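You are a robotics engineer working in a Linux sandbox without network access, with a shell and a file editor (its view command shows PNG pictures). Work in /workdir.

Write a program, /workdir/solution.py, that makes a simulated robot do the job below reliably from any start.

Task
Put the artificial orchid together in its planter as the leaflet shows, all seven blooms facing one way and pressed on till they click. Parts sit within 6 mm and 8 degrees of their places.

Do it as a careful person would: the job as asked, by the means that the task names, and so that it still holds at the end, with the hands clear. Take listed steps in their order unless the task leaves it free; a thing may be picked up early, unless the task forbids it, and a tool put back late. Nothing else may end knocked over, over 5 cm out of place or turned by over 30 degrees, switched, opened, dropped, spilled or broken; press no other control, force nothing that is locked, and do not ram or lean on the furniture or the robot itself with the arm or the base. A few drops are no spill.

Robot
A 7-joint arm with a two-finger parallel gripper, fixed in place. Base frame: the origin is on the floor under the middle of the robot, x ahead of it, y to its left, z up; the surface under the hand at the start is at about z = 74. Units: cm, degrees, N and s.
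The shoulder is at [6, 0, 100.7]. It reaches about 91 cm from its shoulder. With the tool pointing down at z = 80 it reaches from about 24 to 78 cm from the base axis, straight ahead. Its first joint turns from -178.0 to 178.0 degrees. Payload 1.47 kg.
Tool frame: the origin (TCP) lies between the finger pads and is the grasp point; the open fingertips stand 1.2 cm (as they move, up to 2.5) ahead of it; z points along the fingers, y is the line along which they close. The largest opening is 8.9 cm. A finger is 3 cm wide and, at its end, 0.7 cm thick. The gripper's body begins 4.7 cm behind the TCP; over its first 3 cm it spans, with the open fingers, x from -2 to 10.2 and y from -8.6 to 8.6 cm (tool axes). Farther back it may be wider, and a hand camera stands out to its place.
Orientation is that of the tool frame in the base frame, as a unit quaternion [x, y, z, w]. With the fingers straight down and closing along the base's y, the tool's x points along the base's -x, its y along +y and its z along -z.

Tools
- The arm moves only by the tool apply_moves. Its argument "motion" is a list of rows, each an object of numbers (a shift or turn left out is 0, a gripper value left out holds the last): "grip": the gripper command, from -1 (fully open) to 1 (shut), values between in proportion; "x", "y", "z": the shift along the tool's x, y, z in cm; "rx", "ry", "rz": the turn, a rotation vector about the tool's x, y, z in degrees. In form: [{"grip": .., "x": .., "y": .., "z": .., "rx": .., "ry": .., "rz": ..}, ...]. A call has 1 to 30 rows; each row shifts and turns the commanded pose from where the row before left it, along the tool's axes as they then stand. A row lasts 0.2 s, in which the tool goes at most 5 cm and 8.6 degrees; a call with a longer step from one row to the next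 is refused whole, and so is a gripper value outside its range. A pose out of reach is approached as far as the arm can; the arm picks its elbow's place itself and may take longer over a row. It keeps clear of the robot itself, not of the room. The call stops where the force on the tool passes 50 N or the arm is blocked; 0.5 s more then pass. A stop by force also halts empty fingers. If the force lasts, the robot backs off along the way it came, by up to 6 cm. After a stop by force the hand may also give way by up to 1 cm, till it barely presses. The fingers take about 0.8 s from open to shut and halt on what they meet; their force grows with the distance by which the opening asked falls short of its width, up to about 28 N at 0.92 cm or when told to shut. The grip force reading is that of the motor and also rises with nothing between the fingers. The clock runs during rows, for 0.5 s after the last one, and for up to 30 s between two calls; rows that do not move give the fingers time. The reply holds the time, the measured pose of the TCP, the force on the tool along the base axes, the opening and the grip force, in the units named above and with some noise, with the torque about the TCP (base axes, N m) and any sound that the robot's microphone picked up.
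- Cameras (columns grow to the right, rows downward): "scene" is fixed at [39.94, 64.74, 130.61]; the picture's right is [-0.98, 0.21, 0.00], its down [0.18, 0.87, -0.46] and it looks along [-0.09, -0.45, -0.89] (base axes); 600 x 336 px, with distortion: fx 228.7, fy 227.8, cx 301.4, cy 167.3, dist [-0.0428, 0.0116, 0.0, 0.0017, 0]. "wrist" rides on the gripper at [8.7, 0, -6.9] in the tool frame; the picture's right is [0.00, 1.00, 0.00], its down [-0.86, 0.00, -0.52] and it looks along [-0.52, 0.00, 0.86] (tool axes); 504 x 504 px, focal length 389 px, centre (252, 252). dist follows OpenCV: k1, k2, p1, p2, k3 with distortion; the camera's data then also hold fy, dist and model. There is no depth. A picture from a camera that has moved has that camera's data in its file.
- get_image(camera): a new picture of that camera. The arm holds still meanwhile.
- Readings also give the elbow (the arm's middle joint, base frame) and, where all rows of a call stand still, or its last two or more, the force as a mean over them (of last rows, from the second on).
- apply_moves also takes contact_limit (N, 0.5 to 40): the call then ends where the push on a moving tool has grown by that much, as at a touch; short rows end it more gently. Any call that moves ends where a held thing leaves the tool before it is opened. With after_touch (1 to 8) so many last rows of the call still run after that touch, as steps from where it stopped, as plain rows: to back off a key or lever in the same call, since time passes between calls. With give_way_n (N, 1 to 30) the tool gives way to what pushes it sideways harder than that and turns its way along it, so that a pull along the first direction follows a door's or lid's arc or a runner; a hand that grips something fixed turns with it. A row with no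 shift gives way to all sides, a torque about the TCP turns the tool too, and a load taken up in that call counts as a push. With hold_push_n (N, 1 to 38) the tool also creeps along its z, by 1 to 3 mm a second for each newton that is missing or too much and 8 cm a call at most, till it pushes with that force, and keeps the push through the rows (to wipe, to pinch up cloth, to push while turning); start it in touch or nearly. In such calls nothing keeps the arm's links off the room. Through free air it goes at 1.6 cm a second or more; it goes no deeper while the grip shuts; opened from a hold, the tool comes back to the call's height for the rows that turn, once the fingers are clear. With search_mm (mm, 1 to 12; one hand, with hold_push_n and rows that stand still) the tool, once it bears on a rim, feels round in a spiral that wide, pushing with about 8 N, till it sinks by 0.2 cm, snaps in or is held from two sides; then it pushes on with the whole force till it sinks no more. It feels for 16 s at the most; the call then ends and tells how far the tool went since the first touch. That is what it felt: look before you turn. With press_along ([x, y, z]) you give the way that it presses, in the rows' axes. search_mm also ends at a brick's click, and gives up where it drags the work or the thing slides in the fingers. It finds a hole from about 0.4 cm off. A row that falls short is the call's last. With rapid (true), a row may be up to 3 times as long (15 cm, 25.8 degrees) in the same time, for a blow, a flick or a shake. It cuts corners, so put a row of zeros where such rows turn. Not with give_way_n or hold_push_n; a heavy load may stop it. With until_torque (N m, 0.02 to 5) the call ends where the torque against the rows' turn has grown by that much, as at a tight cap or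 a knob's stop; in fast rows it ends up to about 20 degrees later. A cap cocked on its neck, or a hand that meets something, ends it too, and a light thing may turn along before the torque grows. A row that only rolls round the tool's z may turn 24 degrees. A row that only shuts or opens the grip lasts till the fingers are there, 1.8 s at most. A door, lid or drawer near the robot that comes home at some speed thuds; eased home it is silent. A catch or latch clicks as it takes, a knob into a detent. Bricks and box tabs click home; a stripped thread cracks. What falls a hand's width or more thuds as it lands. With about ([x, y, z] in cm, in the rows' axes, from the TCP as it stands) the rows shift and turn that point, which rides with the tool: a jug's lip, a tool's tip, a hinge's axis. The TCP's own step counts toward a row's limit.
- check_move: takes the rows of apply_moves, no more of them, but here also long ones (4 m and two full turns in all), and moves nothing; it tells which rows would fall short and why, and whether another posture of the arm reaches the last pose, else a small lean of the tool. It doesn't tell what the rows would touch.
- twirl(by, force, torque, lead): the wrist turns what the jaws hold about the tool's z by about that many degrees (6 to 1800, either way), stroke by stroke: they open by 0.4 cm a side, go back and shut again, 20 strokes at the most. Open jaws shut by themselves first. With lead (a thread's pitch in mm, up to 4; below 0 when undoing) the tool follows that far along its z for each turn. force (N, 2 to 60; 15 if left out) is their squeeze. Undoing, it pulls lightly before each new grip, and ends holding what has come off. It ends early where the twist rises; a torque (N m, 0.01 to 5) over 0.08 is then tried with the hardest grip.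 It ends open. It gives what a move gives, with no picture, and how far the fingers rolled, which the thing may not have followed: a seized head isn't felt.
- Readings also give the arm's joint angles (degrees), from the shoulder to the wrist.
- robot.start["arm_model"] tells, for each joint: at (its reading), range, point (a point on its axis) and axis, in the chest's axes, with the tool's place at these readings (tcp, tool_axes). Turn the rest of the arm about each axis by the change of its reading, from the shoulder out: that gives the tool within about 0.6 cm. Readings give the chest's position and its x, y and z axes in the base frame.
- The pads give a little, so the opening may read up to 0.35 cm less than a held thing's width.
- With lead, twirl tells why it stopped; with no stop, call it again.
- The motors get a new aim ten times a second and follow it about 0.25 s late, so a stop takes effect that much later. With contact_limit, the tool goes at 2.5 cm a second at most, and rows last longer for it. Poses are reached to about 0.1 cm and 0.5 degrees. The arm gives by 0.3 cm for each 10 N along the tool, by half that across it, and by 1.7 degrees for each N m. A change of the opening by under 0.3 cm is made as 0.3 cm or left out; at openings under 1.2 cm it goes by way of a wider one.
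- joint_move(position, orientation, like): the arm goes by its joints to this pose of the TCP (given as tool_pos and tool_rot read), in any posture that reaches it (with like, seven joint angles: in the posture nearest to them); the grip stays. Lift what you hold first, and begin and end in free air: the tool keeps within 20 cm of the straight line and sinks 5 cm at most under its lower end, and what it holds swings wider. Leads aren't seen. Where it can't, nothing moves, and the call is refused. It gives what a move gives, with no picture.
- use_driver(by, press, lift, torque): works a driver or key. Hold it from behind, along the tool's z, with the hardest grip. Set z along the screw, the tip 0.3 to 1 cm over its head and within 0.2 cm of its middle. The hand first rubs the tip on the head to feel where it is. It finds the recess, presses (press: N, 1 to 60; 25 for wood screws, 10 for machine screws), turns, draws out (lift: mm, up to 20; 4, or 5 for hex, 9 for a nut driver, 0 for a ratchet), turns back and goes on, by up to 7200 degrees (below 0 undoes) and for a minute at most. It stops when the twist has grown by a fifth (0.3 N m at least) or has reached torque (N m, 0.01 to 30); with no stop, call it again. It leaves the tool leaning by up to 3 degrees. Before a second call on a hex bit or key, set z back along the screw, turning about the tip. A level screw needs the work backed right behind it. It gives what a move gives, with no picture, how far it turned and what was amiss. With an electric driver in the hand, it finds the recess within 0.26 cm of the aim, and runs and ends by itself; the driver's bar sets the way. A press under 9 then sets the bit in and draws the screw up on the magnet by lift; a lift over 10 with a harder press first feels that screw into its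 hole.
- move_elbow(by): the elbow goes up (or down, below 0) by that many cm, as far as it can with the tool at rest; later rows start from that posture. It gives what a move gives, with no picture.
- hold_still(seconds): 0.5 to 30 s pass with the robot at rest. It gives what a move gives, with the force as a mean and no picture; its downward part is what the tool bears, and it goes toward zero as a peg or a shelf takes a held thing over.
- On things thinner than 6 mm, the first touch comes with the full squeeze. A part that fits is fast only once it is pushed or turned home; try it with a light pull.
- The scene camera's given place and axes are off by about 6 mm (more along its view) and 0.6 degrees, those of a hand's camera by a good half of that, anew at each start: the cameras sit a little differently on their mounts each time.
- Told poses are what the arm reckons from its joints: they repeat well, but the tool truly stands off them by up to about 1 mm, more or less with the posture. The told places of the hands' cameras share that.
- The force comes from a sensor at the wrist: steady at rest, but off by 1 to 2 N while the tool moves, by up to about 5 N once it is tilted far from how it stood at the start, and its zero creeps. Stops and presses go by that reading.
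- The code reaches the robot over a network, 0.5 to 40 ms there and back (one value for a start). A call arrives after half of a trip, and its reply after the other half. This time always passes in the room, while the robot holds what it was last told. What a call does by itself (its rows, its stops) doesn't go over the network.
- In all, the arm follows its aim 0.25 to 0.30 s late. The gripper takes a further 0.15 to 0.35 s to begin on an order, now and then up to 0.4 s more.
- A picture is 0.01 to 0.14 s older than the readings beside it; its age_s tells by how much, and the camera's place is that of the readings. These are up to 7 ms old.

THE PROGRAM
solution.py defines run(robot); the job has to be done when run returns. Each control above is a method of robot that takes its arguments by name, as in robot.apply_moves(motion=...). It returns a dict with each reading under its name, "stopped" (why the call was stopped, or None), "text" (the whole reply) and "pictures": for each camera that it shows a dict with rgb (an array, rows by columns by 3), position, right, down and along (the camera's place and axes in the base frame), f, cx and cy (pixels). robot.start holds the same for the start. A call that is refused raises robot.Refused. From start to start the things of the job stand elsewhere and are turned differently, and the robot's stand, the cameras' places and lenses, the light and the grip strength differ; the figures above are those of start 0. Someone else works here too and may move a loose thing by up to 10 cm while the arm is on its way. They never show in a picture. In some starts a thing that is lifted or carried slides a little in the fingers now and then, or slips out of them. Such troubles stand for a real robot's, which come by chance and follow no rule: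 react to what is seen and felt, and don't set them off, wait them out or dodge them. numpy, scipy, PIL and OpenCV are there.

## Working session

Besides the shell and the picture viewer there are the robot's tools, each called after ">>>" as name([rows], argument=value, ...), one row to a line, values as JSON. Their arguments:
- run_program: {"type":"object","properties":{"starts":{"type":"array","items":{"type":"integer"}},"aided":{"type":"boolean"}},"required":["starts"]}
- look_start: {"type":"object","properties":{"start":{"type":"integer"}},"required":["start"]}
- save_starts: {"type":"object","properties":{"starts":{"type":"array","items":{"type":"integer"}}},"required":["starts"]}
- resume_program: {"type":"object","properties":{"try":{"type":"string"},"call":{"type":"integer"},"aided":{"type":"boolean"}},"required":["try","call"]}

Start 0 reads:
time_s: 0.0
tool_pos: [42.73, 32.0, 100.06]
tool_rot: [0.0, 1.0, 0.0, 0.0]
force: [0.0, 0.0, 0.0]
wrist_torque: [0.0, 0.0, 0.0]
gripper_width: 8.88
grasp_force: 0.1
joint angles: [38.4, 2.2, 2.8, 108.8, -0.1, 69.0, -138.9]
elbow: [10.8, 4.1, 129.8]
chest position: [-0.01, -0.01, 100.71]
chest axes: [[1.0, -0.0002, 0.0], [0.0002, 1.0, 0.0], [0.0, 0.0, 1.0]]
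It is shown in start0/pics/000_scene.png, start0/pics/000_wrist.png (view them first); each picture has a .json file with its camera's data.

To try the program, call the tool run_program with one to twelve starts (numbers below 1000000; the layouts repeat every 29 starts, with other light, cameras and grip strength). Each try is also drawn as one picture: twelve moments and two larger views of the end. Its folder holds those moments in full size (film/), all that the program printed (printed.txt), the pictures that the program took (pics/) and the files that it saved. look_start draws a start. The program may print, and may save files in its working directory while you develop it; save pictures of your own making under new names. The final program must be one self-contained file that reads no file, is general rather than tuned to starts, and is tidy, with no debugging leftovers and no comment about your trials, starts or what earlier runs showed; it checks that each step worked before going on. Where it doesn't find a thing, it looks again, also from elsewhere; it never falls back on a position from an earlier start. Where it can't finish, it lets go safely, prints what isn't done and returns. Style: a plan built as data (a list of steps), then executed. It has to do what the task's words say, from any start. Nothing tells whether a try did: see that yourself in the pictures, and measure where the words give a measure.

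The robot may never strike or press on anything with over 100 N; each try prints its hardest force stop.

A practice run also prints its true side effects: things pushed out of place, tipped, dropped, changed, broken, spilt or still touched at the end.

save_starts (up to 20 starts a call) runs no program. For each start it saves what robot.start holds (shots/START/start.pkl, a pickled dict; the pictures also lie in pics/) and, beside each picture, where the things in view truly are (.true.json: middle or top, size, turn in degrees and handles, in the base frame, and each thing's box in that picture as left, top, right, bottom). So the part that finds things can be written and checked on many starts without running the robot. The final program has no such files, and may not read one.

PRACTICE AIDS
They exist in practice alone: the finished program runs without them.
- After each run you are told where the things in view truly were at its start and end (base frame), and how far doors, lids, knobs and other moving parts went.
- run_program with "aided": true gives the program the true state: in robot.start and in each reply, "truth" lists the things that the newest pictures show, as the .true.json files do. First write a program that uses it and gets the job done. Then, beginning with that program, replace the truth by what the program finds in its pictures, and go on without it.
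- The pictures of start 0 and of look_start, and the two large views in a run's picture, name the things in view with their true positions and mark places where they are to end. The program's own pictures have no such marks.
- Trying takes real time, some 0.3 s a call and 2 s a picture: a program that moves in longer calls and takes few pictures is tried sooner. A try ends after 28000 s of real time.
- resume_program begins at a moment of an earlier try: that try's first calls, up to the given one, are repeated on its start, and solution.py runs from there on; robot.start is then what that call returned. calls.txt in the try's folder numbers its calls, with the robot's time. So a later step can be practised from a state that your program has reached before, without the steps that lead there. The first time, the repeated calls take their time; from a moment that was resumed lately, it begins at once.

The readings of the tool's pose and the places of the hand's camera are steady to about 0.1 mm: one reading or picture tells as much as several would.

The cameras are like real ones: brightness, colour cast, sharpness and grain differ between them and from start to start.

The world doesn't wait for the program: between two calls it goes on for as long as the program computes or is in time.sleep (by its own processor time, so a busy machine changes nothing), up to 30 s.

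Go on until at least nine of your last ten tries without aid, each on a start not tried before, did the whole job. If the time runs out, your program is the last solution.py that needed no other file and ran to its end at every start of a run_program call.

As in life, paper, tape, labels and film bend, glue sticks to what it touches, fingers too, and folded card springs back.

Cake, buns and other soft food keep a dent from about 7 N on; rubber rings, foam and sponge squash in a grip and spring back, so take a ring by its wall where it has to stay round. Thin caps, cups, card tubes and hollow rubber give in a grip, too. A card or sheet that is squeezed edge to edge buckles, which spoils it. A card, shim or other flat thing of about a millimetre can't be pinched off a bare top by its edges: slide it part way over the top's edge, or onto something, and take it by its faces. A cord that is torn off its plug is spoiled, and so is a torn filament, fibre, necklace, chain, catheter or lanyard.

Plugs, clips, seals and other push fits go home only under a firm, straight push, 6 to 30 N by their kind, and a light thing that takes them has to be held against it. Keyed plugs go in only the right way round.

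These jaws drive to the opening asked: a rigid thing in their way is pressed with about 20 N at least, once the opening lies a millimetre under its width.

```bash
cd /workdir && ls -laR . | head -50 && cat start0/pics/*.json; nproc; free -g; python3 -c "import numpy, scipy, cv2, PIL; print(numpy.__version__, scipy.__version__, cv2.__version__, PIL.__version__)"; python3 --version
```

```text
.:
total 16
drwxr-xr-x  4 agent agent 4096 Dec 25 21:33 .
drwxr-xr-x 22 root  root  4096 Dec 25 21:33 ..
drwxr-xr-x  2 agent agent 4096 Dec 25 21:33 pics
drwxr-xr-x  3 agent agent 4096 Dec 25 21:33 start0

./pics:
total 8
drwxr-xr-x 2 agent agent 4096 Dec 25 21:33 .
drwxr-xr-x 4 agent agent 4096 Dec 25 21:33 ..

./start0:
total 12
drwxr-xr-x 3 agent agent 4096 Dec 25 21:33 .
drwxr-xr-x 4 agent agent 4096 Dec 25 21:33 ..
drwxr-xr-x 2 agent agent 4096 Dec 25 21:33 pics

./start0/pics:
total 692
drwxr-xr-x 2 agent agent   4096 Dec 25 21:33 .
drwxr-xr-x 3 agent agent   4096 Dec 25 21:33 ..
-rw-r--r-- 1 agent agent    271 Jan  1  1970 000_scene.json
-rw-r--r-- 1 agent agent 333139 Jan  1  1970 000_scene.png
-rw-r--r-- 1 agent agent    193 Jan  1  1970 000_wrist.json
-rw-r--r-- 1 agent agent 356240 Jan  1  1970 000_wrist.png
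{"position": [39.94, 64.74, 130.61], "right": [-0.9784, 0.2067, 0.0], "down": [0.1838, 0.8704, -0.4567], "along": [-0.0944, -0.4469, -0.8896], "f": 228.7, "cx": 301.4, "cy": 167.3, "fy": 227.8, "dist": [-0.0428, 0.0116, 0.0, 0.0017, 0], "model": "radial", "age_s": 0.021}{"position": [34.15, 32.0, 107.01], "right": [0.0003, 1.0, -0.0002], "down": [0.8563, -0.0001, 0.5164], "along": [0.5164, -0.0003, -0.8563], "f": 389.4, "cx": 252.0, "cy": 252.0, "age_s": 0.04}2
               total        used        free      shared  buff/cache   available
Mem:               3           0           3           0           0           3
Swap:              0           0           0
2.3.5 1.16.1 4.12.0 12.3.0
Python 3.13.15
```

View /workdir/start0/pics/000_scene.png

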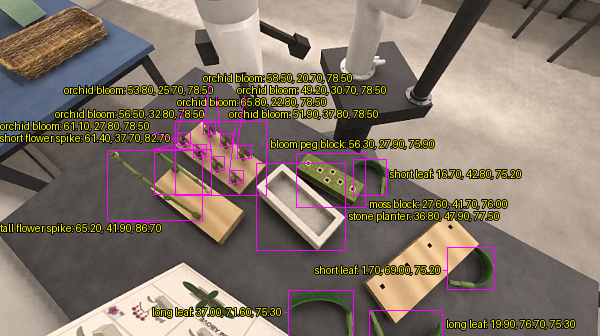

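View /workdir/start0/pics/000_wrist.png

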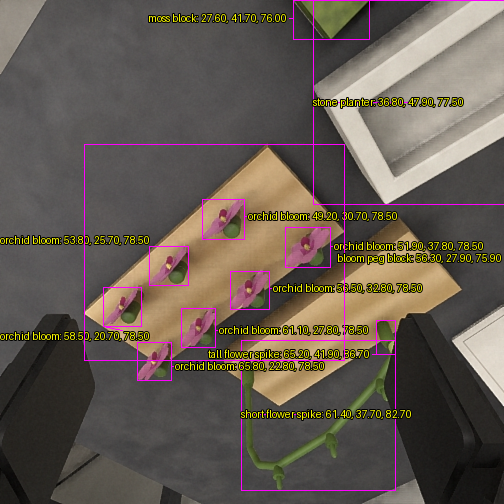

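>>> save_starts(starts=[0,1,2,3,4,5,6,7,8,9,10,11,12,13,14])

```text
shots/0: start.pkl, pics/000_scene.true.json, pics/000_wrist.true.json
shots/1: start.pkl, pics/000_scene.true.json, pics/000_wrist.true.json
shots/2: start.pkl, pics/000_scene.true.json, pics/000_wrist.true.json
shots/3: start.pkl, pics/000_scene.true.json, pics/000_wrist.true.json
shots/4: start.pkl, pics/000_scene.true.json, pics/000_wrist.true.json
shots/5: start.pkl, pics/000_scene.true.json, pics/000_wrist.true.json
shots/6: start.pkl, pics/000_scene.true.json, pics/000_wrist.true.json
shots/7: start.pkl, pics/000_scene.true.json, pics/000_wrist.true.json
shots/8: start.pkl, pics/000_scene.true.json, pics/000_wrist.true.json
shots/9: start.pkl, pics/000_scene.true.json, pics/000_wrist.true.json
shots/10: start.pkl, pics/000_scene.true.json, pics/000_wrist.true.json
shots/11: start.pkl, pics/000_scene.true.json, pics/000_wrist.true.json
shots/12: start.pkl, pics/000_scene.true.json, pics/000_wrist.true.json
shots/13: start.pkl, pics/000_scene.true.json, pics/000_wrist.true.json
shots/14: start.pkl, pics/000_scene.true.json, pics/000_wrist.true.json
```

>>> look_start(start=1)

```text
time_s: 0.0
tool_pos: [39.02, 3.64, 110.52]
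tool_rot: [0.0, 1.0, 0.0, 0.0]
force: [0.0, 0.0, 0.0]
wrist_torque: [0.0, 0.0, 0.0]
gripper_width: 8.88
grasp_force: 0.1
joint angles: [76.6, -46.5, -43.0, 118.1, -30.0, 98.3, -140.8]
elbow: [5.19, -18.99, 123.61]
chest position: [0.02, 0.01, 100.69]
chest axes: [[1.0, -0.0002, 0.0], [0.0002, 1.0, 0.0], [0.0, 0.0, 1.0]]
pictures: runs/002_start1/pics/000_scene.png, runs/002_start1/pics/000_wrist.png
```

```bash
cd /workdir && ls -R shots/0 runs; cat shots/0/pics/000_scene.true.json; echo; cat shots/0/pics/000_wrist.true.json; python3 -c "
import pickle
d=pickle.load(open('shots/0/start.pkl','rb'))
for k,v in d.items():
    if k=='pictures':
        for c,p in v.items(): print(c,{kk:(vv if kk!='rgb' else vv.shape) for kk,vv in p.items()})
    else: print(k,repr(v))
"
```

```text
runs:
002_start1

runs/002_start1:
pics

runs/002_start1/pics:
000_scene.json
000_scene.png
000_wrist.json
000_wrist.png

shots/0:
pics
start.pkl

shots/0/pics:
000_scene.json
000_scene.png
000_scene.true.json
000_wrist.json
000_wrist.png
000_wrist.true.json
{"time_s": 0.0, "things": [{"name": "stone planter", "centre": [36.8, 47.9, 77.5], "size": [20.0, 8.8, 7.0], "yaw": -55.0, "tilt": 0, "foot_top_z": [74.0, 81.0], "box": [256, 163, 345, 250]}, {"name": "moss block", "centre": [27.6, 41.7, 76.0], "size": [17.0, 5.6, 4.0], "yaw": -45.0, "tilt": 0, "foot_top_z": [74.0, 78.0], "box": [296, 153, 365, 207]}, {"name": "long leaf", "centre": [19.9, 76.7, 75.3], "size": [13.3, 5.0, 8.7], "yaw": -176.0, "tilt": 75, "foot_top_z": [71.6, 79.0], "box": [369, 310, 442, 341]}, {"name": "long leaf", "centre": [37.0, 71.6, 75.3], "size": [13.3, 5.0, 8.7], "yaw": -9.0, "tilt": 75, "foot_top_z": [71.6, 79.0], "box": [288, 290, 353, 339]}, {"name": "short leaf", "centre": [16.7, 42.8, 75.2], "size": [9.3, 4.2, 8.6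], "yaw": -24.0, "tilt": 78, "foot_top_z": [72.3, 78.2], "box": [353, 159, 386, 195]}, {"name": "short leaf", "centre": [1.7, 69.0, 75.2], "size": [9.3, 4.2, 8.6], "yaw": -111.0, "tilt": 78, "foot_top_z": [72.3, 78.2], "box": [447, 247, 494, 289]}, {"name": "short flower spike", "centre": [61.4, 37.7, 82.7], "size": [17.1, 1.4, 16.8], "yaw": -45.0, "tilt": 2, "foot_top_z": [74.0, 91.4], "box": [154, 149, 211, 194]}, {"name": "tall flower spike", "centre": [65.2, 41.9, 86.7], "size": [19.2, 1.4, 24.6], "yaw": -45.0, "tilt": 2, "foot_top_z": [74.1, 99.4], "box": [107, 150, 202, 220]}, {"name": "orchid bloom", "centre": [51.9, 37.8, 78.5], "size": [4.8, 1.8, 4.4], "yaw": -47.0, "tilt": 4, "foot_top_z": [76.2, 80.7], "box": [229, 170, 243, 183]}, {"name": "orchid bloom", "centre": [56.5, 32.8, 78.5], "size": [4.8, 1.8, 4.4], "yaw": -47.0, "tilt": 4, "foot_top_z": [76.2, 80.7], "box": [211, 156, 224, 170]}, {"name": "orchid bloom", "centre": [61.1, 27.8, 78.5], "size": [4.8, 1.8, 4.4], "yaw": -47.0, "tilt": 4, "foot_top_z": [76.2, 80.7], "box": [193, 144, 206, 157]}, {"name": "orchid bloom", "centre": [65.8, 22.8, 78.5], "size": [4.8, 1.8, 4.4], "yaw": -47.0, "tilt": 4, "foot_top_z": [76.2, 80.7], "box": [177, 132, 190, 145]}, {"name": "orchid bloom", "centre": [49.2, 30.7, 78.5], "size": [4.8, 1.8, 4.4], "yaw": -47.0, "tilt": 4, "foot_top_z": [76.2, 80.7], "box": [237, 145, 251, 158]}, {"name": "orchid bloom", "centre": [53.8, 25.7, 78.5], "size": [4.8, 1.8, 4.4], "yaw": -47.0, "tilt": 4, "foot_top_z": [76.2, 80.7], "box": [220, 133, 232, 146]}, {"name": "orchid bloom", "centre": [58.5, 20.7, 78.5], "size": [4.8, 1.8, 4.4], "yaw": -47.0, "tilt": 4, "foot_top_z": [76.2, 80.7], "box": [203, 122, 215, 134]}, {"name": "bloom peg block", "centre": [56.3, 27.9, 75.9], "size": [26.0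, 10.8, 3.9], "yaw": -47.0, "tilt": 0, "foot_top_z": [74.0, 77.9], "box": [175, 121, 266, 195]}]}
{"time_s": 0.0, "things": [{"name": "stone planter", "centre": [36.8, 47.9, 77.5], "size": [20.0, 8.8, 7.0], "yaw": -55.0, "tilt": 0, "foot_top_z": [74.0, 81.0], "box": [313, 0, 504, 204]}, {"name": "moss block", "centre": [27.6, 41.7, 76.0], "size": [17.0, 5.6, 4.0], "yaw": -45.0, "tilt": 0, "foot_top_z": [74.0, 78.0], "box": [293, 0, 369, 39]}, {"name": "long leaf", "centre": [19.9, 76.7, 75.3], "size": [13.3, 5.0, 8.7], "yaw": -176.0, "tilt": 75, "foot_top_z": [71.6, 79.0]}, {"name": "long leaf", "centre": [37.0, 71.6, 75.3], "size": [13.3, 5.0, 8.7], "yaw": -9.0, "tilt": 75, "foot_top_z": [71.6, 79.0]}, {"name": "short leaf", "centre": [16.7, 42.8, 75.2], "size": [9.3, 4.2, 8.6], "yaw": -24.0, "tilt": 78, "foot_top_z": [72.3, 78.2]}, {"name": "short leaf", "centre": [1.7, 69.0, 75.2], "size": [9.3, 4.2, 8.6], "yaw": -111.0, "tilt": 78, "foot_top_z": [72.3, 78.2]}, {"name": "short flower spike", "centre": [61.4, 37.7, 82.7], "size": [17.1, 1.4, 16.8], "yaw": -45.0, "tilt": 2, "foot_top_z": [74.0, 91.4], "box": [241, 340, 395, 490]}, {"name": "tall flower spike", "centre": [65.2, 41.9, 86.7], "size": [19.2, 1.4, 24.6], "yaw": -45.0, "tilt": 2, "foot_top_z": [74.1, 99.4], "box": [376, 320, 395, 354]}, {"name": "orchid bloom", "centre": [51.9, 37.8, 78.5], "size": [4.8, 1.8, 4.4], "yaw": -47.0, "tilt": 4, "foot_top_z": [76.2, 80.7], "box": [285, 227, 330, 267]}, {"name": "orchid bloom", "centre": [56.5, 32.8, 78.5], "size": [4.8, 1.8, 4.4], "yaw": -47.0, "tilt": 4, "foot_top_z": [76.2, 80.7], "box": [230, 271, 269, 309]}, {"name": "orchid bloom", "centre": [61.1, 27.8, 78.5], "size": [4.8, 1.8, 4.4], "yaw": -47.0, "tilt": 4, "foot_top_z": [76.2, 80.7], "box": [181, 308, 215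, 347]}, {"name": "orchid bloom", "centre": [65.8, 22.8, 78.5], "size": [4.8, 1.8, 4.4], "yaw": -47.0, "tilt": 4, "foot_top_z": [76.2, 80.7], "box": [137, 342, 171, 380]}, {"name": "orchid bloom", "centre": [49.2, 30.7, 78.5], "size": [4.8, 1.8, 4.4], "yaw": -47.0, "tilt": 4, "foot_top_z": [76.2, 80.7], "box": [202, 199, 244, 239]}, {"name": "orchid bloom", "centre": [53.8, 25.7, 78.5], "size": [4.8, 1.8, 4.4], "yaw": -47.0, "tilt": 4, "foot_top_z": [76.2, 80.7], "box": [149, 246, 188, 285]}, {"name": "orchid bloom", "centre": [58.5, 20.7, 78.5], "size": [4.8, 1.8, 4.4], "yaw": -47.0, "tilt": 4, "foot_top_z": [76.2, 80.7], "box": [103, 287, 141, 326]}, {"name": "bloom peg block", "centre": [56.3, 27.9, 75.9], "size": [26.0, 10.8, 3.9], "yaw": -47.0, "tilt": 0, "foot_top_z": [74.0, 77.9], "box": [84, 144, 344, 360]}]}stopped None
text 'time_s: 0.0\ntool_pos: [42.73, 32.0, 100.06]\ntool_rot: [0.0, 1.0, 0.0, 0.0]\nforce: [0.0, 0.0, 0.0]\nwrist_torque: [0.0, 0.0, 0.0]\ngripper_width: 8.88\ngrasp_force: 0.1\njoint angles: [38.4, 2.2, 2.8, 108.8, -0.1, 69.0, -138.9]\nelbow: [10.8, 4.1, 129.8]\nchest position: [-0.01, -0.01, 100.71]\nchest axes: [[1.0, -0.0002, 0.0], [0.0002, 1.0, 0.0], [0.0, 0.0, 1.0]]'
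time_s 0.0
tool_pos [42.73, 32.0, 100.06]
tool_rot [0.0, 1.0, 0.0, 0.0]
force [0.0, 0.0, 0.0]
wrist_torque [0.0, 0.0, 0.0]
gripper_width 8.88
grasp_force 0.1
joint angles [38.4, 2.2, 2.8, 108.8, -0.1, 69.0, -138.9]
elbow [10.8, 4.1, 129.8]
chest position [-0.01, -0.01, 100.71]
chest axes [[1.0, -0.0002, 0.0], [0.0002, 1.0, 0.0], [0.0, 0.0, 1.0]]
scene {'position': array([ 39.94,  64.74, 130.61]), 'right': array([-0.9784,  0.2067,  0.    ]), 'down': array([ 0.1838,  0.8704, -0.4567]), 'along': array([-0.0944, -0.4469, -0.8896]), 'f': 228.7, 'cx': 301.4, 'cy': 167.3, 'fy': 227.8, 'dist': array([-0.0428,  0.0116,  0.    ,  0.0017,  0.    ]), 'model': 'radial', 'age_s': 0.021, 'rgb': (336, 600, 3)}
wrist {'position': array([ 34.15,  32.  , 107.01]), 'right': array([ 3.e-04,  1.e+00, -2.e-04]), 'down': array([ 8.563e-01, -1.000e-04,  5.164e-01]), 'along': array([ 5.164e-01, -3.000e-04, -8.563e-01]), 'f': 389.4, 'cx': 252.0, 'cy': 252.0, 'age_s': 0.04, 'rgb': (504, 504, 3)}
arm_model {'at': [38.37, 2.2, 2.76, 108.8, -0.13, 69.02, -138.86], 'range': [[-175.0, 175.0], [-116.0, 118.0], [-175.0, 175.0], [-3.0, 181.0], [-175.0, 175.0], [-95.0, 178.0], [-175.0, 175.0]], 'point': [[6.0, 0.0, 0.0], [6.0, 0.0, 0.0], [6.88, 0.7, 29.28], [10.83, 4.15, 29.08], [37.01, 27.01, 24.04], [37.01, 27.01, 24.04], [42.73, 32.01, 14.34]], 'axis': [[0.0, 0.0, 1.0], [-0.6207, 0.7841, 0.0], [0.0301, 0.0238, 0.9993], [-0.6576, 0.7533, 0.0018], [0.7029, 0.6145, -0.3583], [-0.6582, 0.7528, -0.0003], [0.0, -0.0004, -1.0]], 'slides': [False, False, False, False, False, False, False], 'tcp': [42.73, 32.0, -0.64], 'tool_axes': [[-1.0, -0.0004, 0.0], [-0.0004, 1.0, -0.0004], [0.0, -0.0004, -1.0]]}
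```

View /workdir/runs/002_start1/pics/000_scene.png

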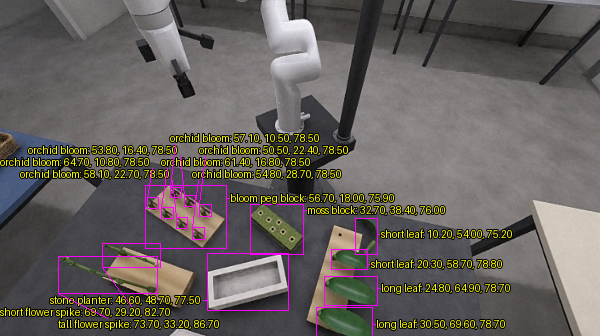

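View /workdir/runs/002_start1/pics/000_wrist.png

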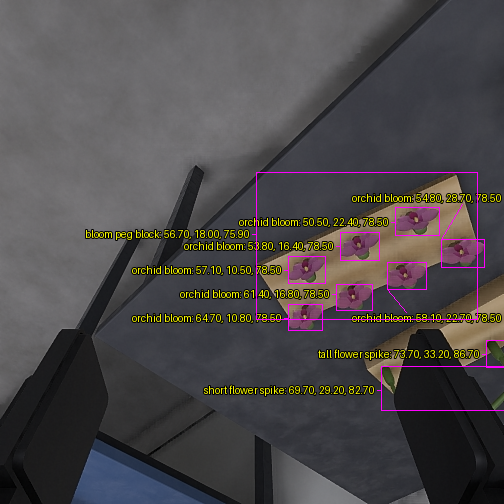

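```bash
cd /workdir && mkdir -p tmp && cat > tmp/mont.py <<'E'
import pickle,cv2,numpy as np,sys
ims=[]
for s in range(15):
    d=pickle.load(open(f'shots/{s}/start.pkl','rb'))
    im=d['pictures']['scene']['rgb'][:,:,::-1].copy()
    cv2.putText(im,str(s),(5,25),0,1,(0,255,255),2)
    ims.append(im); print(s,im.shape,d['tool_pos'],d['tool_rot'],d['pictures']['scene']['position'],d['pictures']['scene']['along'],d['pictures']['scene']['f'],d['pictures']['wrist']['f'], d['pictures']['wrist'].get('dist'))
cv2.imwrite('tmp/m1.png',np.vstack([np.hstack(ims[i*3:i*3+3]) for i in range(3)]))
cv2.imwrite('tmp/m2.png',np.vstack([np.hstack(ims[9+i*3:9+i*3+3]) for i in range(2)]))
cv2.imwrite('tmp/s0.png',cv2.resize(ims[0],None,fx=3,fy=3,interpolation=cv2.INTER_CUBIC))
E
python3 tmp/mont.py
```

```text
0 (336, 600, 3) [42.73, 32.0, 100.06] [0.0, 1.0, 0.0, 0.0] [ 39.94  64.74 130.61] [-0.0944 -0.4469 -0.8896] 228.7 389.4 None
1 (336, 600, 3) [39.02, 3.64, 110.52] [0.0, 1.0, 0.0, 0.0] [ 39.83  64.72 148.33] [-0.2971 -0.4899 -0.8196] 237.3 389.4 None
2 (336, 600, 3) [40.92, 10.38, 110.16] [0.0, 1.0, 0.0, 0.0] [ 39.93  64.74 148.3 ] [-0.1305 -0.4414 -0.8878] 228.1 389.4 None
3 (336, 600, 3) [21.72, 32.05, 105.67] [0.001, 1.0, 0.0, 0.0] [ 22.28  64.96 130.62] [ 0.4729 -0.0685 -0.8784] 191.1 389.4 None
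4 (336, 600, 3) [41.11, 23.98, 110.79] [0.0, 1.0, 0.0, 0.0] [  5.26  64.9  148.3 ] [ 0.4413 -0.1672 -0.8816] 220.7 389.4 None
5 (336, 600, 3) [41.92, 17.47, 110.22] [0.001, 1.0, 0.001, 0.0] [ 22.34 -49.74 132.31] [ 0.5871  0.4364 -0.6818] 248.1 389.4 None
6 (336, 600, 3) [36.75, -36.21, 102.33] [0.0, 1.0, 0.0, 0.0] [  5.45  49.97 148.45] [ 0.7736 -0.0398 -0.6324] 191.1 389.4 None
7 (336, 600, 3) [40.87, 34.33, 105.56] [0.0, 1.0, 0.0, 0.0] [ 39.83  64.79 132.3 ] [-0.2975 -0.347  -0.8894] 191.1 389.4 None
8 (336, 600, 3) [18.39, 33.47, 109.9] [0.0, 1.0, -0.001, 0.0] [ 39.86  49.91 130.57] [-0.2484 -0.1622 -0.955 ] 191.1 389.4 None
9 (336, 600, 3) [45.47, 8.49, 100.61] [0.0, 1.0, 0.0, 0.0] [  5.26  49.92 146.61] [ 0.4399 -0.1463 -0.8861] 263.7 389.4 None
10 (336, 600, 3) [33.6, 33.63, 106.08] [0.0, 1.0, 0.0, 0.0] [ 22.22  64.99 146.59] [ 0.3749 -0.0148 -0.9269] 229.1 389.4 None
11 (336, 600, 3) [45.82, 8.74, 108.57] [0.001, 1.0, 0.0, 0.001] [ 39.91  64.73 148.31] [-0.1608 -0.4618 -0.8723] 218.6 389.4 None
12 (336, 600, 3) [44.93, -11.09, 109.71] [0.0, 1.0, 0.0, 0.0] [ 21.93 -64.74 146.62] [-0.117   0.4507 -0.885 ] 244.4 389.4 None
13 (336, 600, 3) [43.32, -0.61, 111.0] [0.0, 1.0, 0.0, 0.0] [ 39.92 -64.56 132.44] [-0.1367  0.7479 -0.6496] 247.1 389.4 None
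14 (336, 600, 3) [21.21, 45.0, 104.99] [0.0, 1.0, 0.0, 0.0] [ 40.12  64.8  148.28] [ 0.2112 -0.3407 -0.9161] 203.0 389.4 None
```

View /workdir/tmp/m1.png

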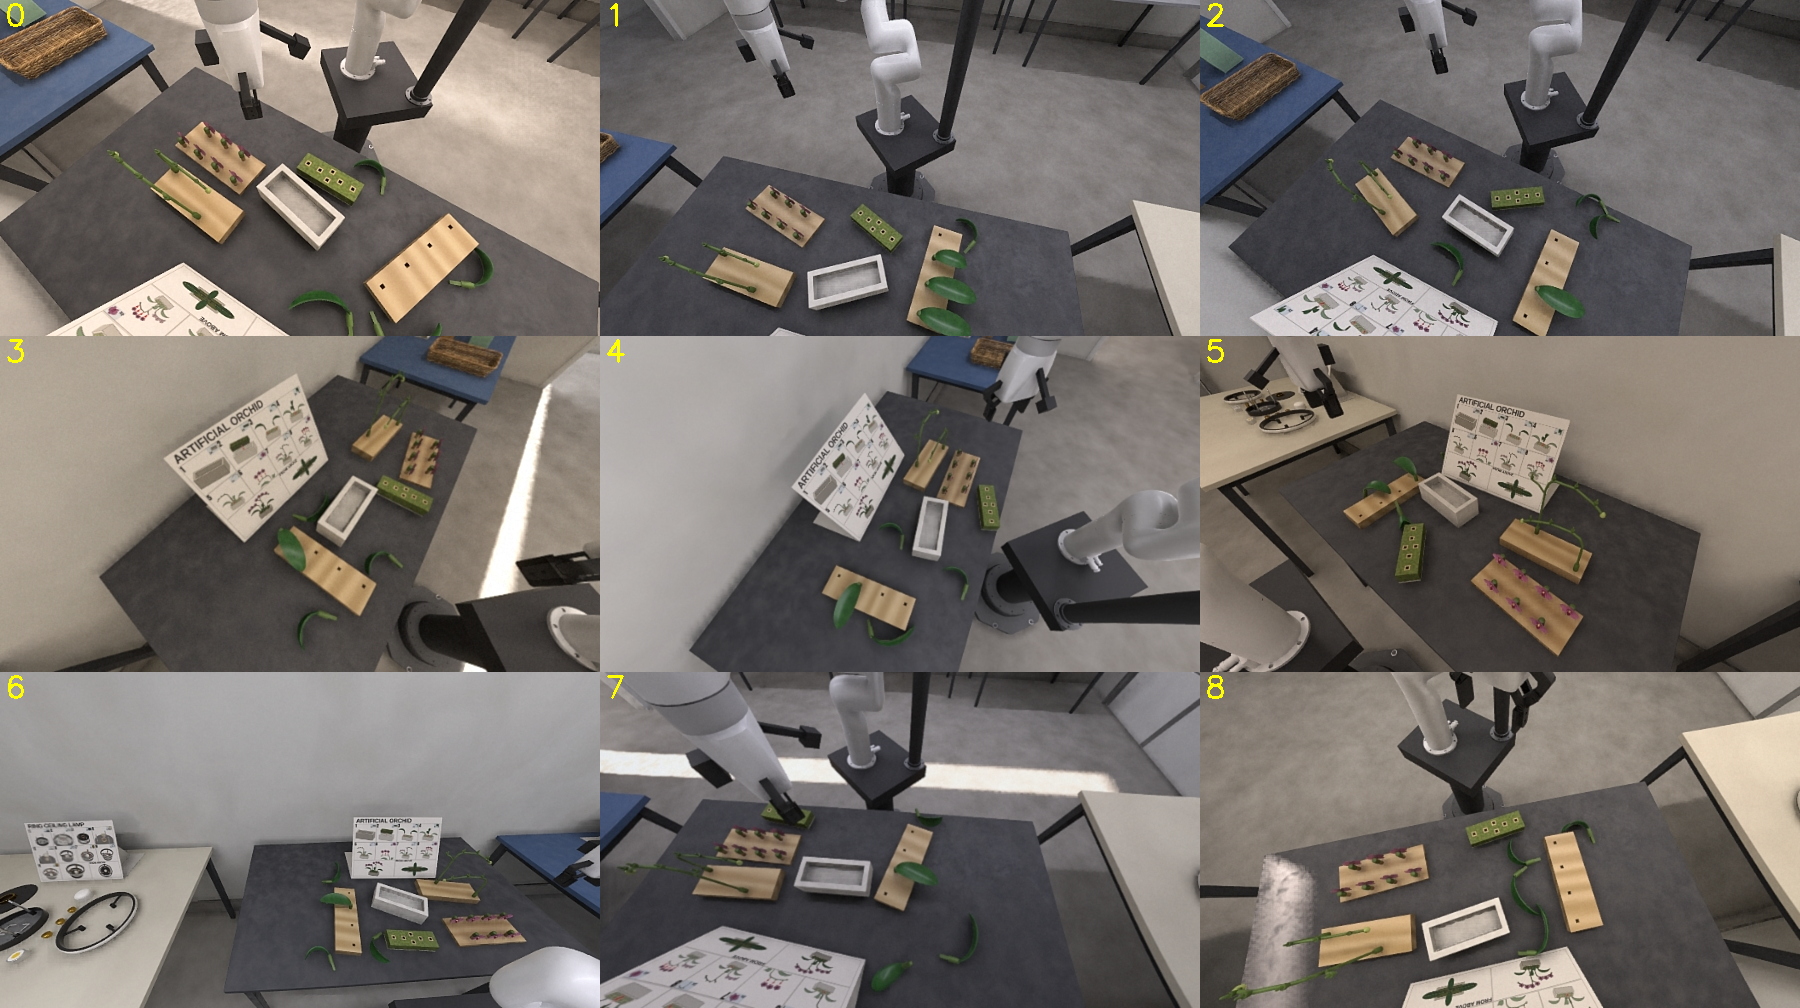

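View /workdir/tmp/s0.png

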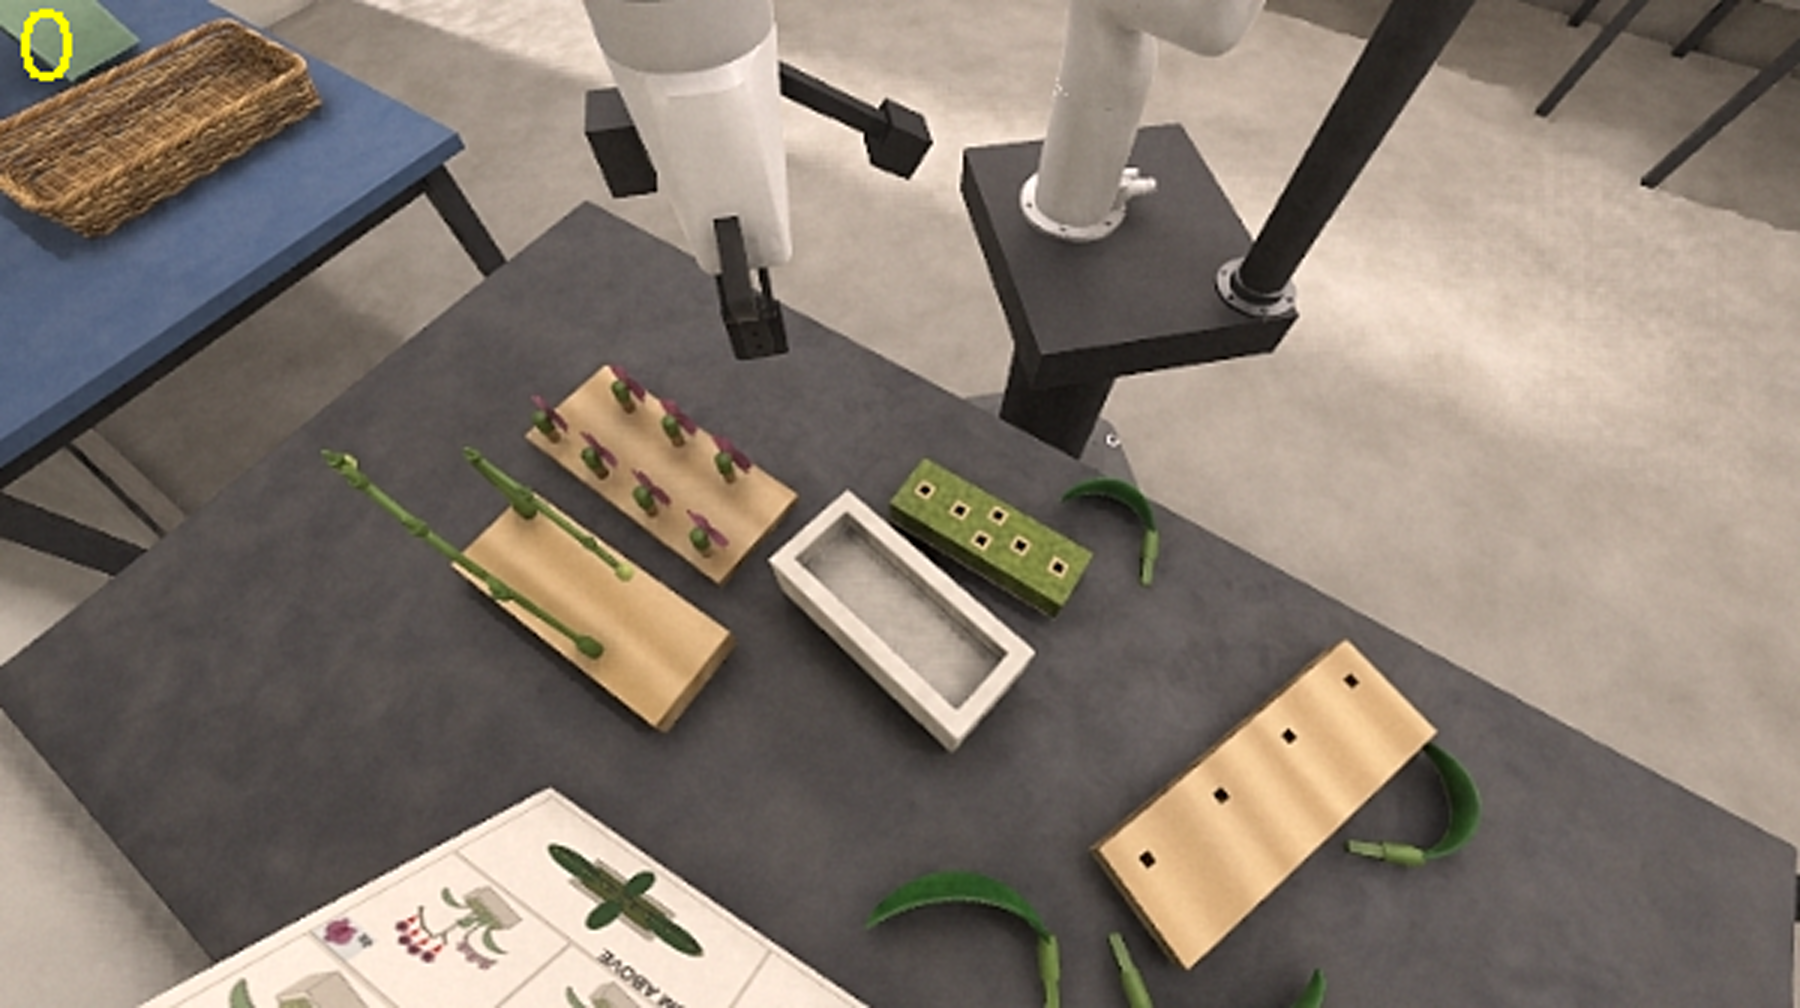

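>>> save_starts(starts=[15,16,17,18,19,20,21,22,23,24,25,26,27,28,29,30])

```text
shots/15: start.pkl, pics/000_scene.true.json, pics/000_wrist.true.json
shots/16: start.pkl, pics/000_scene.true.json, pics/000_wrist.true.json
shots/17: start.pkl, pics/000_scene.true.json, pics/000_wrist.true.json
shots/18: start.pkl, pics/000_scene.true.json, pics/000_wrist.true.json
shots/19: start.pkl, pics/000_scene.true.json, pics/000_wrist.true.json
shots/20: start.pkl, pics/000_scene.true.json, pics/000_wrist.true.json
shots/21: start.pkl, pics/000_scene.true.json, pics/000_wrist.true.json
shots/22: start.pkl, pics/000_scene.true.json, pics/000_wrist.true.json
shots/23: start.pkl, pics/000_scene.true.json, pics/000_wrist.true.json
shots/24: start.pkl, pics/000_scene.true.json, pics/000_wrist.true.json
shots/25: start.pkl, pics/000_scene.true.json, pics/000_wrist.true.json
shots/26: start.pkl, pics/000_scene.true.json, pics/000_wrist.true.json
shots/27: start.pkl, pics/000_scene.true.json, pics/000_wrist.true.json
shots/28: start.pkl, pics/000_scene.true.json, pics/000_wrist.true.json
shots/29: start.pkl, pics/000_scene.true.json, pics/000_wrist.true.json
shots/30: start.pkl, pics/000_scene.true.json, pics/000_wrist.true.json
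```

```bash
cd /workdir && cat > tmp/mont.py <<'E'
import pickle,cv2,numpy as np,sys,json
ims=[]
for s in range(31):
    d=pickle.load(open(f'shots/{s}/start.pkl','rb'))
    im=d['pictures']['scene']['rgb'][:,:,::-1].copy()
    cv2.putText(im,str(s),(5,25),0,1,(0,255,255),2)
    ims.append(im); print(s,im.shape,d['tool_pos'],d['chest position'],d['pictures']['scene']['position'],d['pictures']['scene']['along'],d['pictures']['scene']['f'],d['pictures']['wrist']['f'], d['pictures']['wrist'].get('dist'))
ims+= [np.zeros_like(ims[0])]*2
cv2.imwrite('tmp/m2.png',np.vstack([np.hstack(ims[9+i*3:9+i*3+3]) for i in range(4)]))
cv2.imwrite('tmp/m3.png',np.vstack([np.hstack(ims[21+i*3:21+i*3+3]) for i in range(4)]))
E
python3 tmp/mont.py
```

```text
0 (336, 600, 3) [42.73, 32.0, 100.06] [-0.01, -0.01, 100.71] [ 39.94  64.74 130.61] [-0.0944 -0.4469 -0.8896] 228.7 389.4 None
1 (336, 600, 3) [39.02, 3.64, 110.52] [0.02, 0.01, 100.69] [ 39.83  64.72 148.33] [-0.2971 -0.4899 -0.8196] 237.3 389.4 None
2 (336, 600, 3) [40.92, 10.38, 110.16] [-0.02, -0.0, 100.69] [ 39.93  64.74 148.3 ] [-0.1305 -0.4414 -0.8878] 228.1 389.4 None
3 (336, 600, 3) [21.72, 32.05, 105.67] [-0.01, -0.01, 100.69] [ 22.28  64.96 130.62] [ 0.4729 -0.0685 -0.8784] 191.1 389.4 None
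4 (336, 600, 3) [41.11, 23.98, 110.79] [0.01, 0.01, 100.7] [  5.26  64.9  148.3 ] [ 0.4413 -0.1672 -0.8816] 220.7 389.4 None
5 (336, 600, 3) [41.92, 17.47, 110.22] [0.01, -0.01, 100.73] [ 22.34 -49.74 132.31] [ 0.5871  0.4364 -0.6818] 248.1 389.4 None
6 (336, 600, 3) [36.75, -36.21, 102.33] [-0.01, 0.02, 100.69] [  5.45  49.97 148.45] [ 0.7736 -0.0398 -0.6324] 191.1 389.4 None
7 (336, 600, 3) [40.87, 34.33, 105.56] [0.01, 0.0, 100.72] [ 39.83  64.79 132.3 ] [-0.2975 -0.347  -0.8894] 191.1 389.4 None
8 (336, 600, 3) [18.39, 33.47, 109.9] [-0.0, -0.0, 100.7] [ 39.86  49.91 130.57] [-0.2484 -0.1622 -0.955 ] 191.1 389.4 None
9 (336, 600, 3) [45.47, 8.49, 100.61] [-0.01, -0.01, 100.7] [  5.26  49.92 146.61] [ 0.4399 -0.1463 -0.8861] 263.7 389.4 None
10 (336, 600, 3) [33.6, 33.63, 106.08] [0.01, 0.01, 100.72] [ 22.22  64.99 146.59] [ 0.3749 -0.0148 -0.9269] 229.1 389.4 None
11 (336, 600, 3) [45.82, 8.74, 108.57] [-0.0, -0.01, 100.72] [ 39.91  64.73 148.31] [-0.1608 -0.4618 -0.8723] 218.6 389.4 None
12 (336, 600, 3) [44.93, -11.09, 109.71] [0.01, 0.01, 100.69] [ 21.93 -64.74 146.62] [-0.117   0.4507 -0.885 ] 244.4 389.4 None
13 (336, 600, 3) [43.32, -0.61, 111.0] [0.02, -0.01, 100.69] [ 39.92 -64.56 132.44] [-0.1367  0.7479 -0.6496] 247.1 389.4 None
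14 (336, 600, 3) [21.21, 45.0, 104.99] [0.0, 0.01, 100.69] [ 40.12  64.8  148.28] [ 0.2112 -0.3407 -0.9161] 203.0 389.4 None
15 (336, 600, 3) [43.33, -16.24, 100.28] [-0.01, 0.01, 100.7] [ 40.33  64.71 132.43] [ 0.5623 -0.4994 -0.6591] 230.6 389.4 None
16 (336, 600, 3) [23.62, -38.16, 102.77] [-0.02, -0.0, 100.69] [ 22.11  64.6  146.72] [ 0.192  -0.6821 -0.7055] 234.0 389.4 None
17 (336, 600, 3) [46.0, 4.82, 100.1] [-0.01, 0.01, 100.71] [ 40.15  64.69 146.65] [ 0.2553 -0.5321 -0.8073] 256.9 389.4 None
18 (336, 600, 3) [20.62, 37.61, 107.83] [-0.0, 0.0, 100.69] [ 39.86  49.95 146.56] [-0.2324 -0.0948 -0.968 ] 230.0 389.4 None
19 (336, 600, 3) [41.25, 20.96, 104.81] [-0.02, 0.0, 100.7] [ 39.86  64.73 148.32] [-0.2447 -0.459  -0.8541] 263.3 389.4 None
20 (336, 600, 3) [20.12, 30.82, 104.0] [0.01, -0.01, 100.7] [  5.    64.67 132.34] [-0.0107 -0.5671 -0.8236] 217.9 389.4 None
21 (336, 600, 3) [46.12, 3.87, 104.0] [-0.0, -0.0, 100.69] [  5.32  50.12 146.65] [ 0.5388  0.2007 -0.8181] 191.1 389.4 None
22 (336, 600, 3) [26.18, 30.16, 100.2] [-0.0, -0.01, 100.69] [ 39.78  64.83 146.62] [-0.3791 -0.2933 -0.8777] 204.8 389.4 None
23 (336, 600, 3) [39.43, 36.0, 105.76] [0.01, -0.01, 100.7] [ 40.    64.71 130.62] [ 0.0043 -0.4876 -0.873 ] 203.9 389.4 None
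24 (336, 600, 3) [39.14, -2.09, 107.75] [-0.0, 0.01, 100.71] [ 39.81  64.73 146.65] [-0.3315 -0.4657 -0.8205] 227.6 389.4 None
25 (336, 600, 3) [35.86, -36.61, 106.94] [-0.0, -0.02, 100.69] [ 21.88  49.71 148.32] [-0.2041 -0.481  -0.8527] 221.0 389.4 None
26 (336, 600, 3) [34.78, 10.09, 109.9] [0.0, -0.0, 100.7] [ 39.99  64.56 132.43] [-0.016  -0.7536 -0.6571] 281.0 389.4 None
27 (336, 600, 3) [44.49, 12.8, 103.41] [-0.01, -0.0, 100.68] [ 22.1   49.83 146.58] [ 0.1842 -0.291  -0.9388] 208.2 389.4 None
28 (336, 600, 3) [4.11, 46.99, 105.45] [0.01, -0.01, 100.7] [ 39.89  49.96 148.25] [-0.193  -0.0703 -0.9787] 222.2 389.4 None
29 (336, 600, 3) [42.65, 17.86, 106.25] [-0.0, -0.01, 100.71] [  5.2   49.85 146.6 ] [ 0.3356 -0.2463 -0.9093] 191.1 389.4 None
30 (336, 600, 3) [31.27, 30.21, 100.31] [0.02, 0.0, 100.7] [ 39.64 -64.62 148.56] [-0.6128  0.6501 -0.4492] 191.7 389.4 None
```

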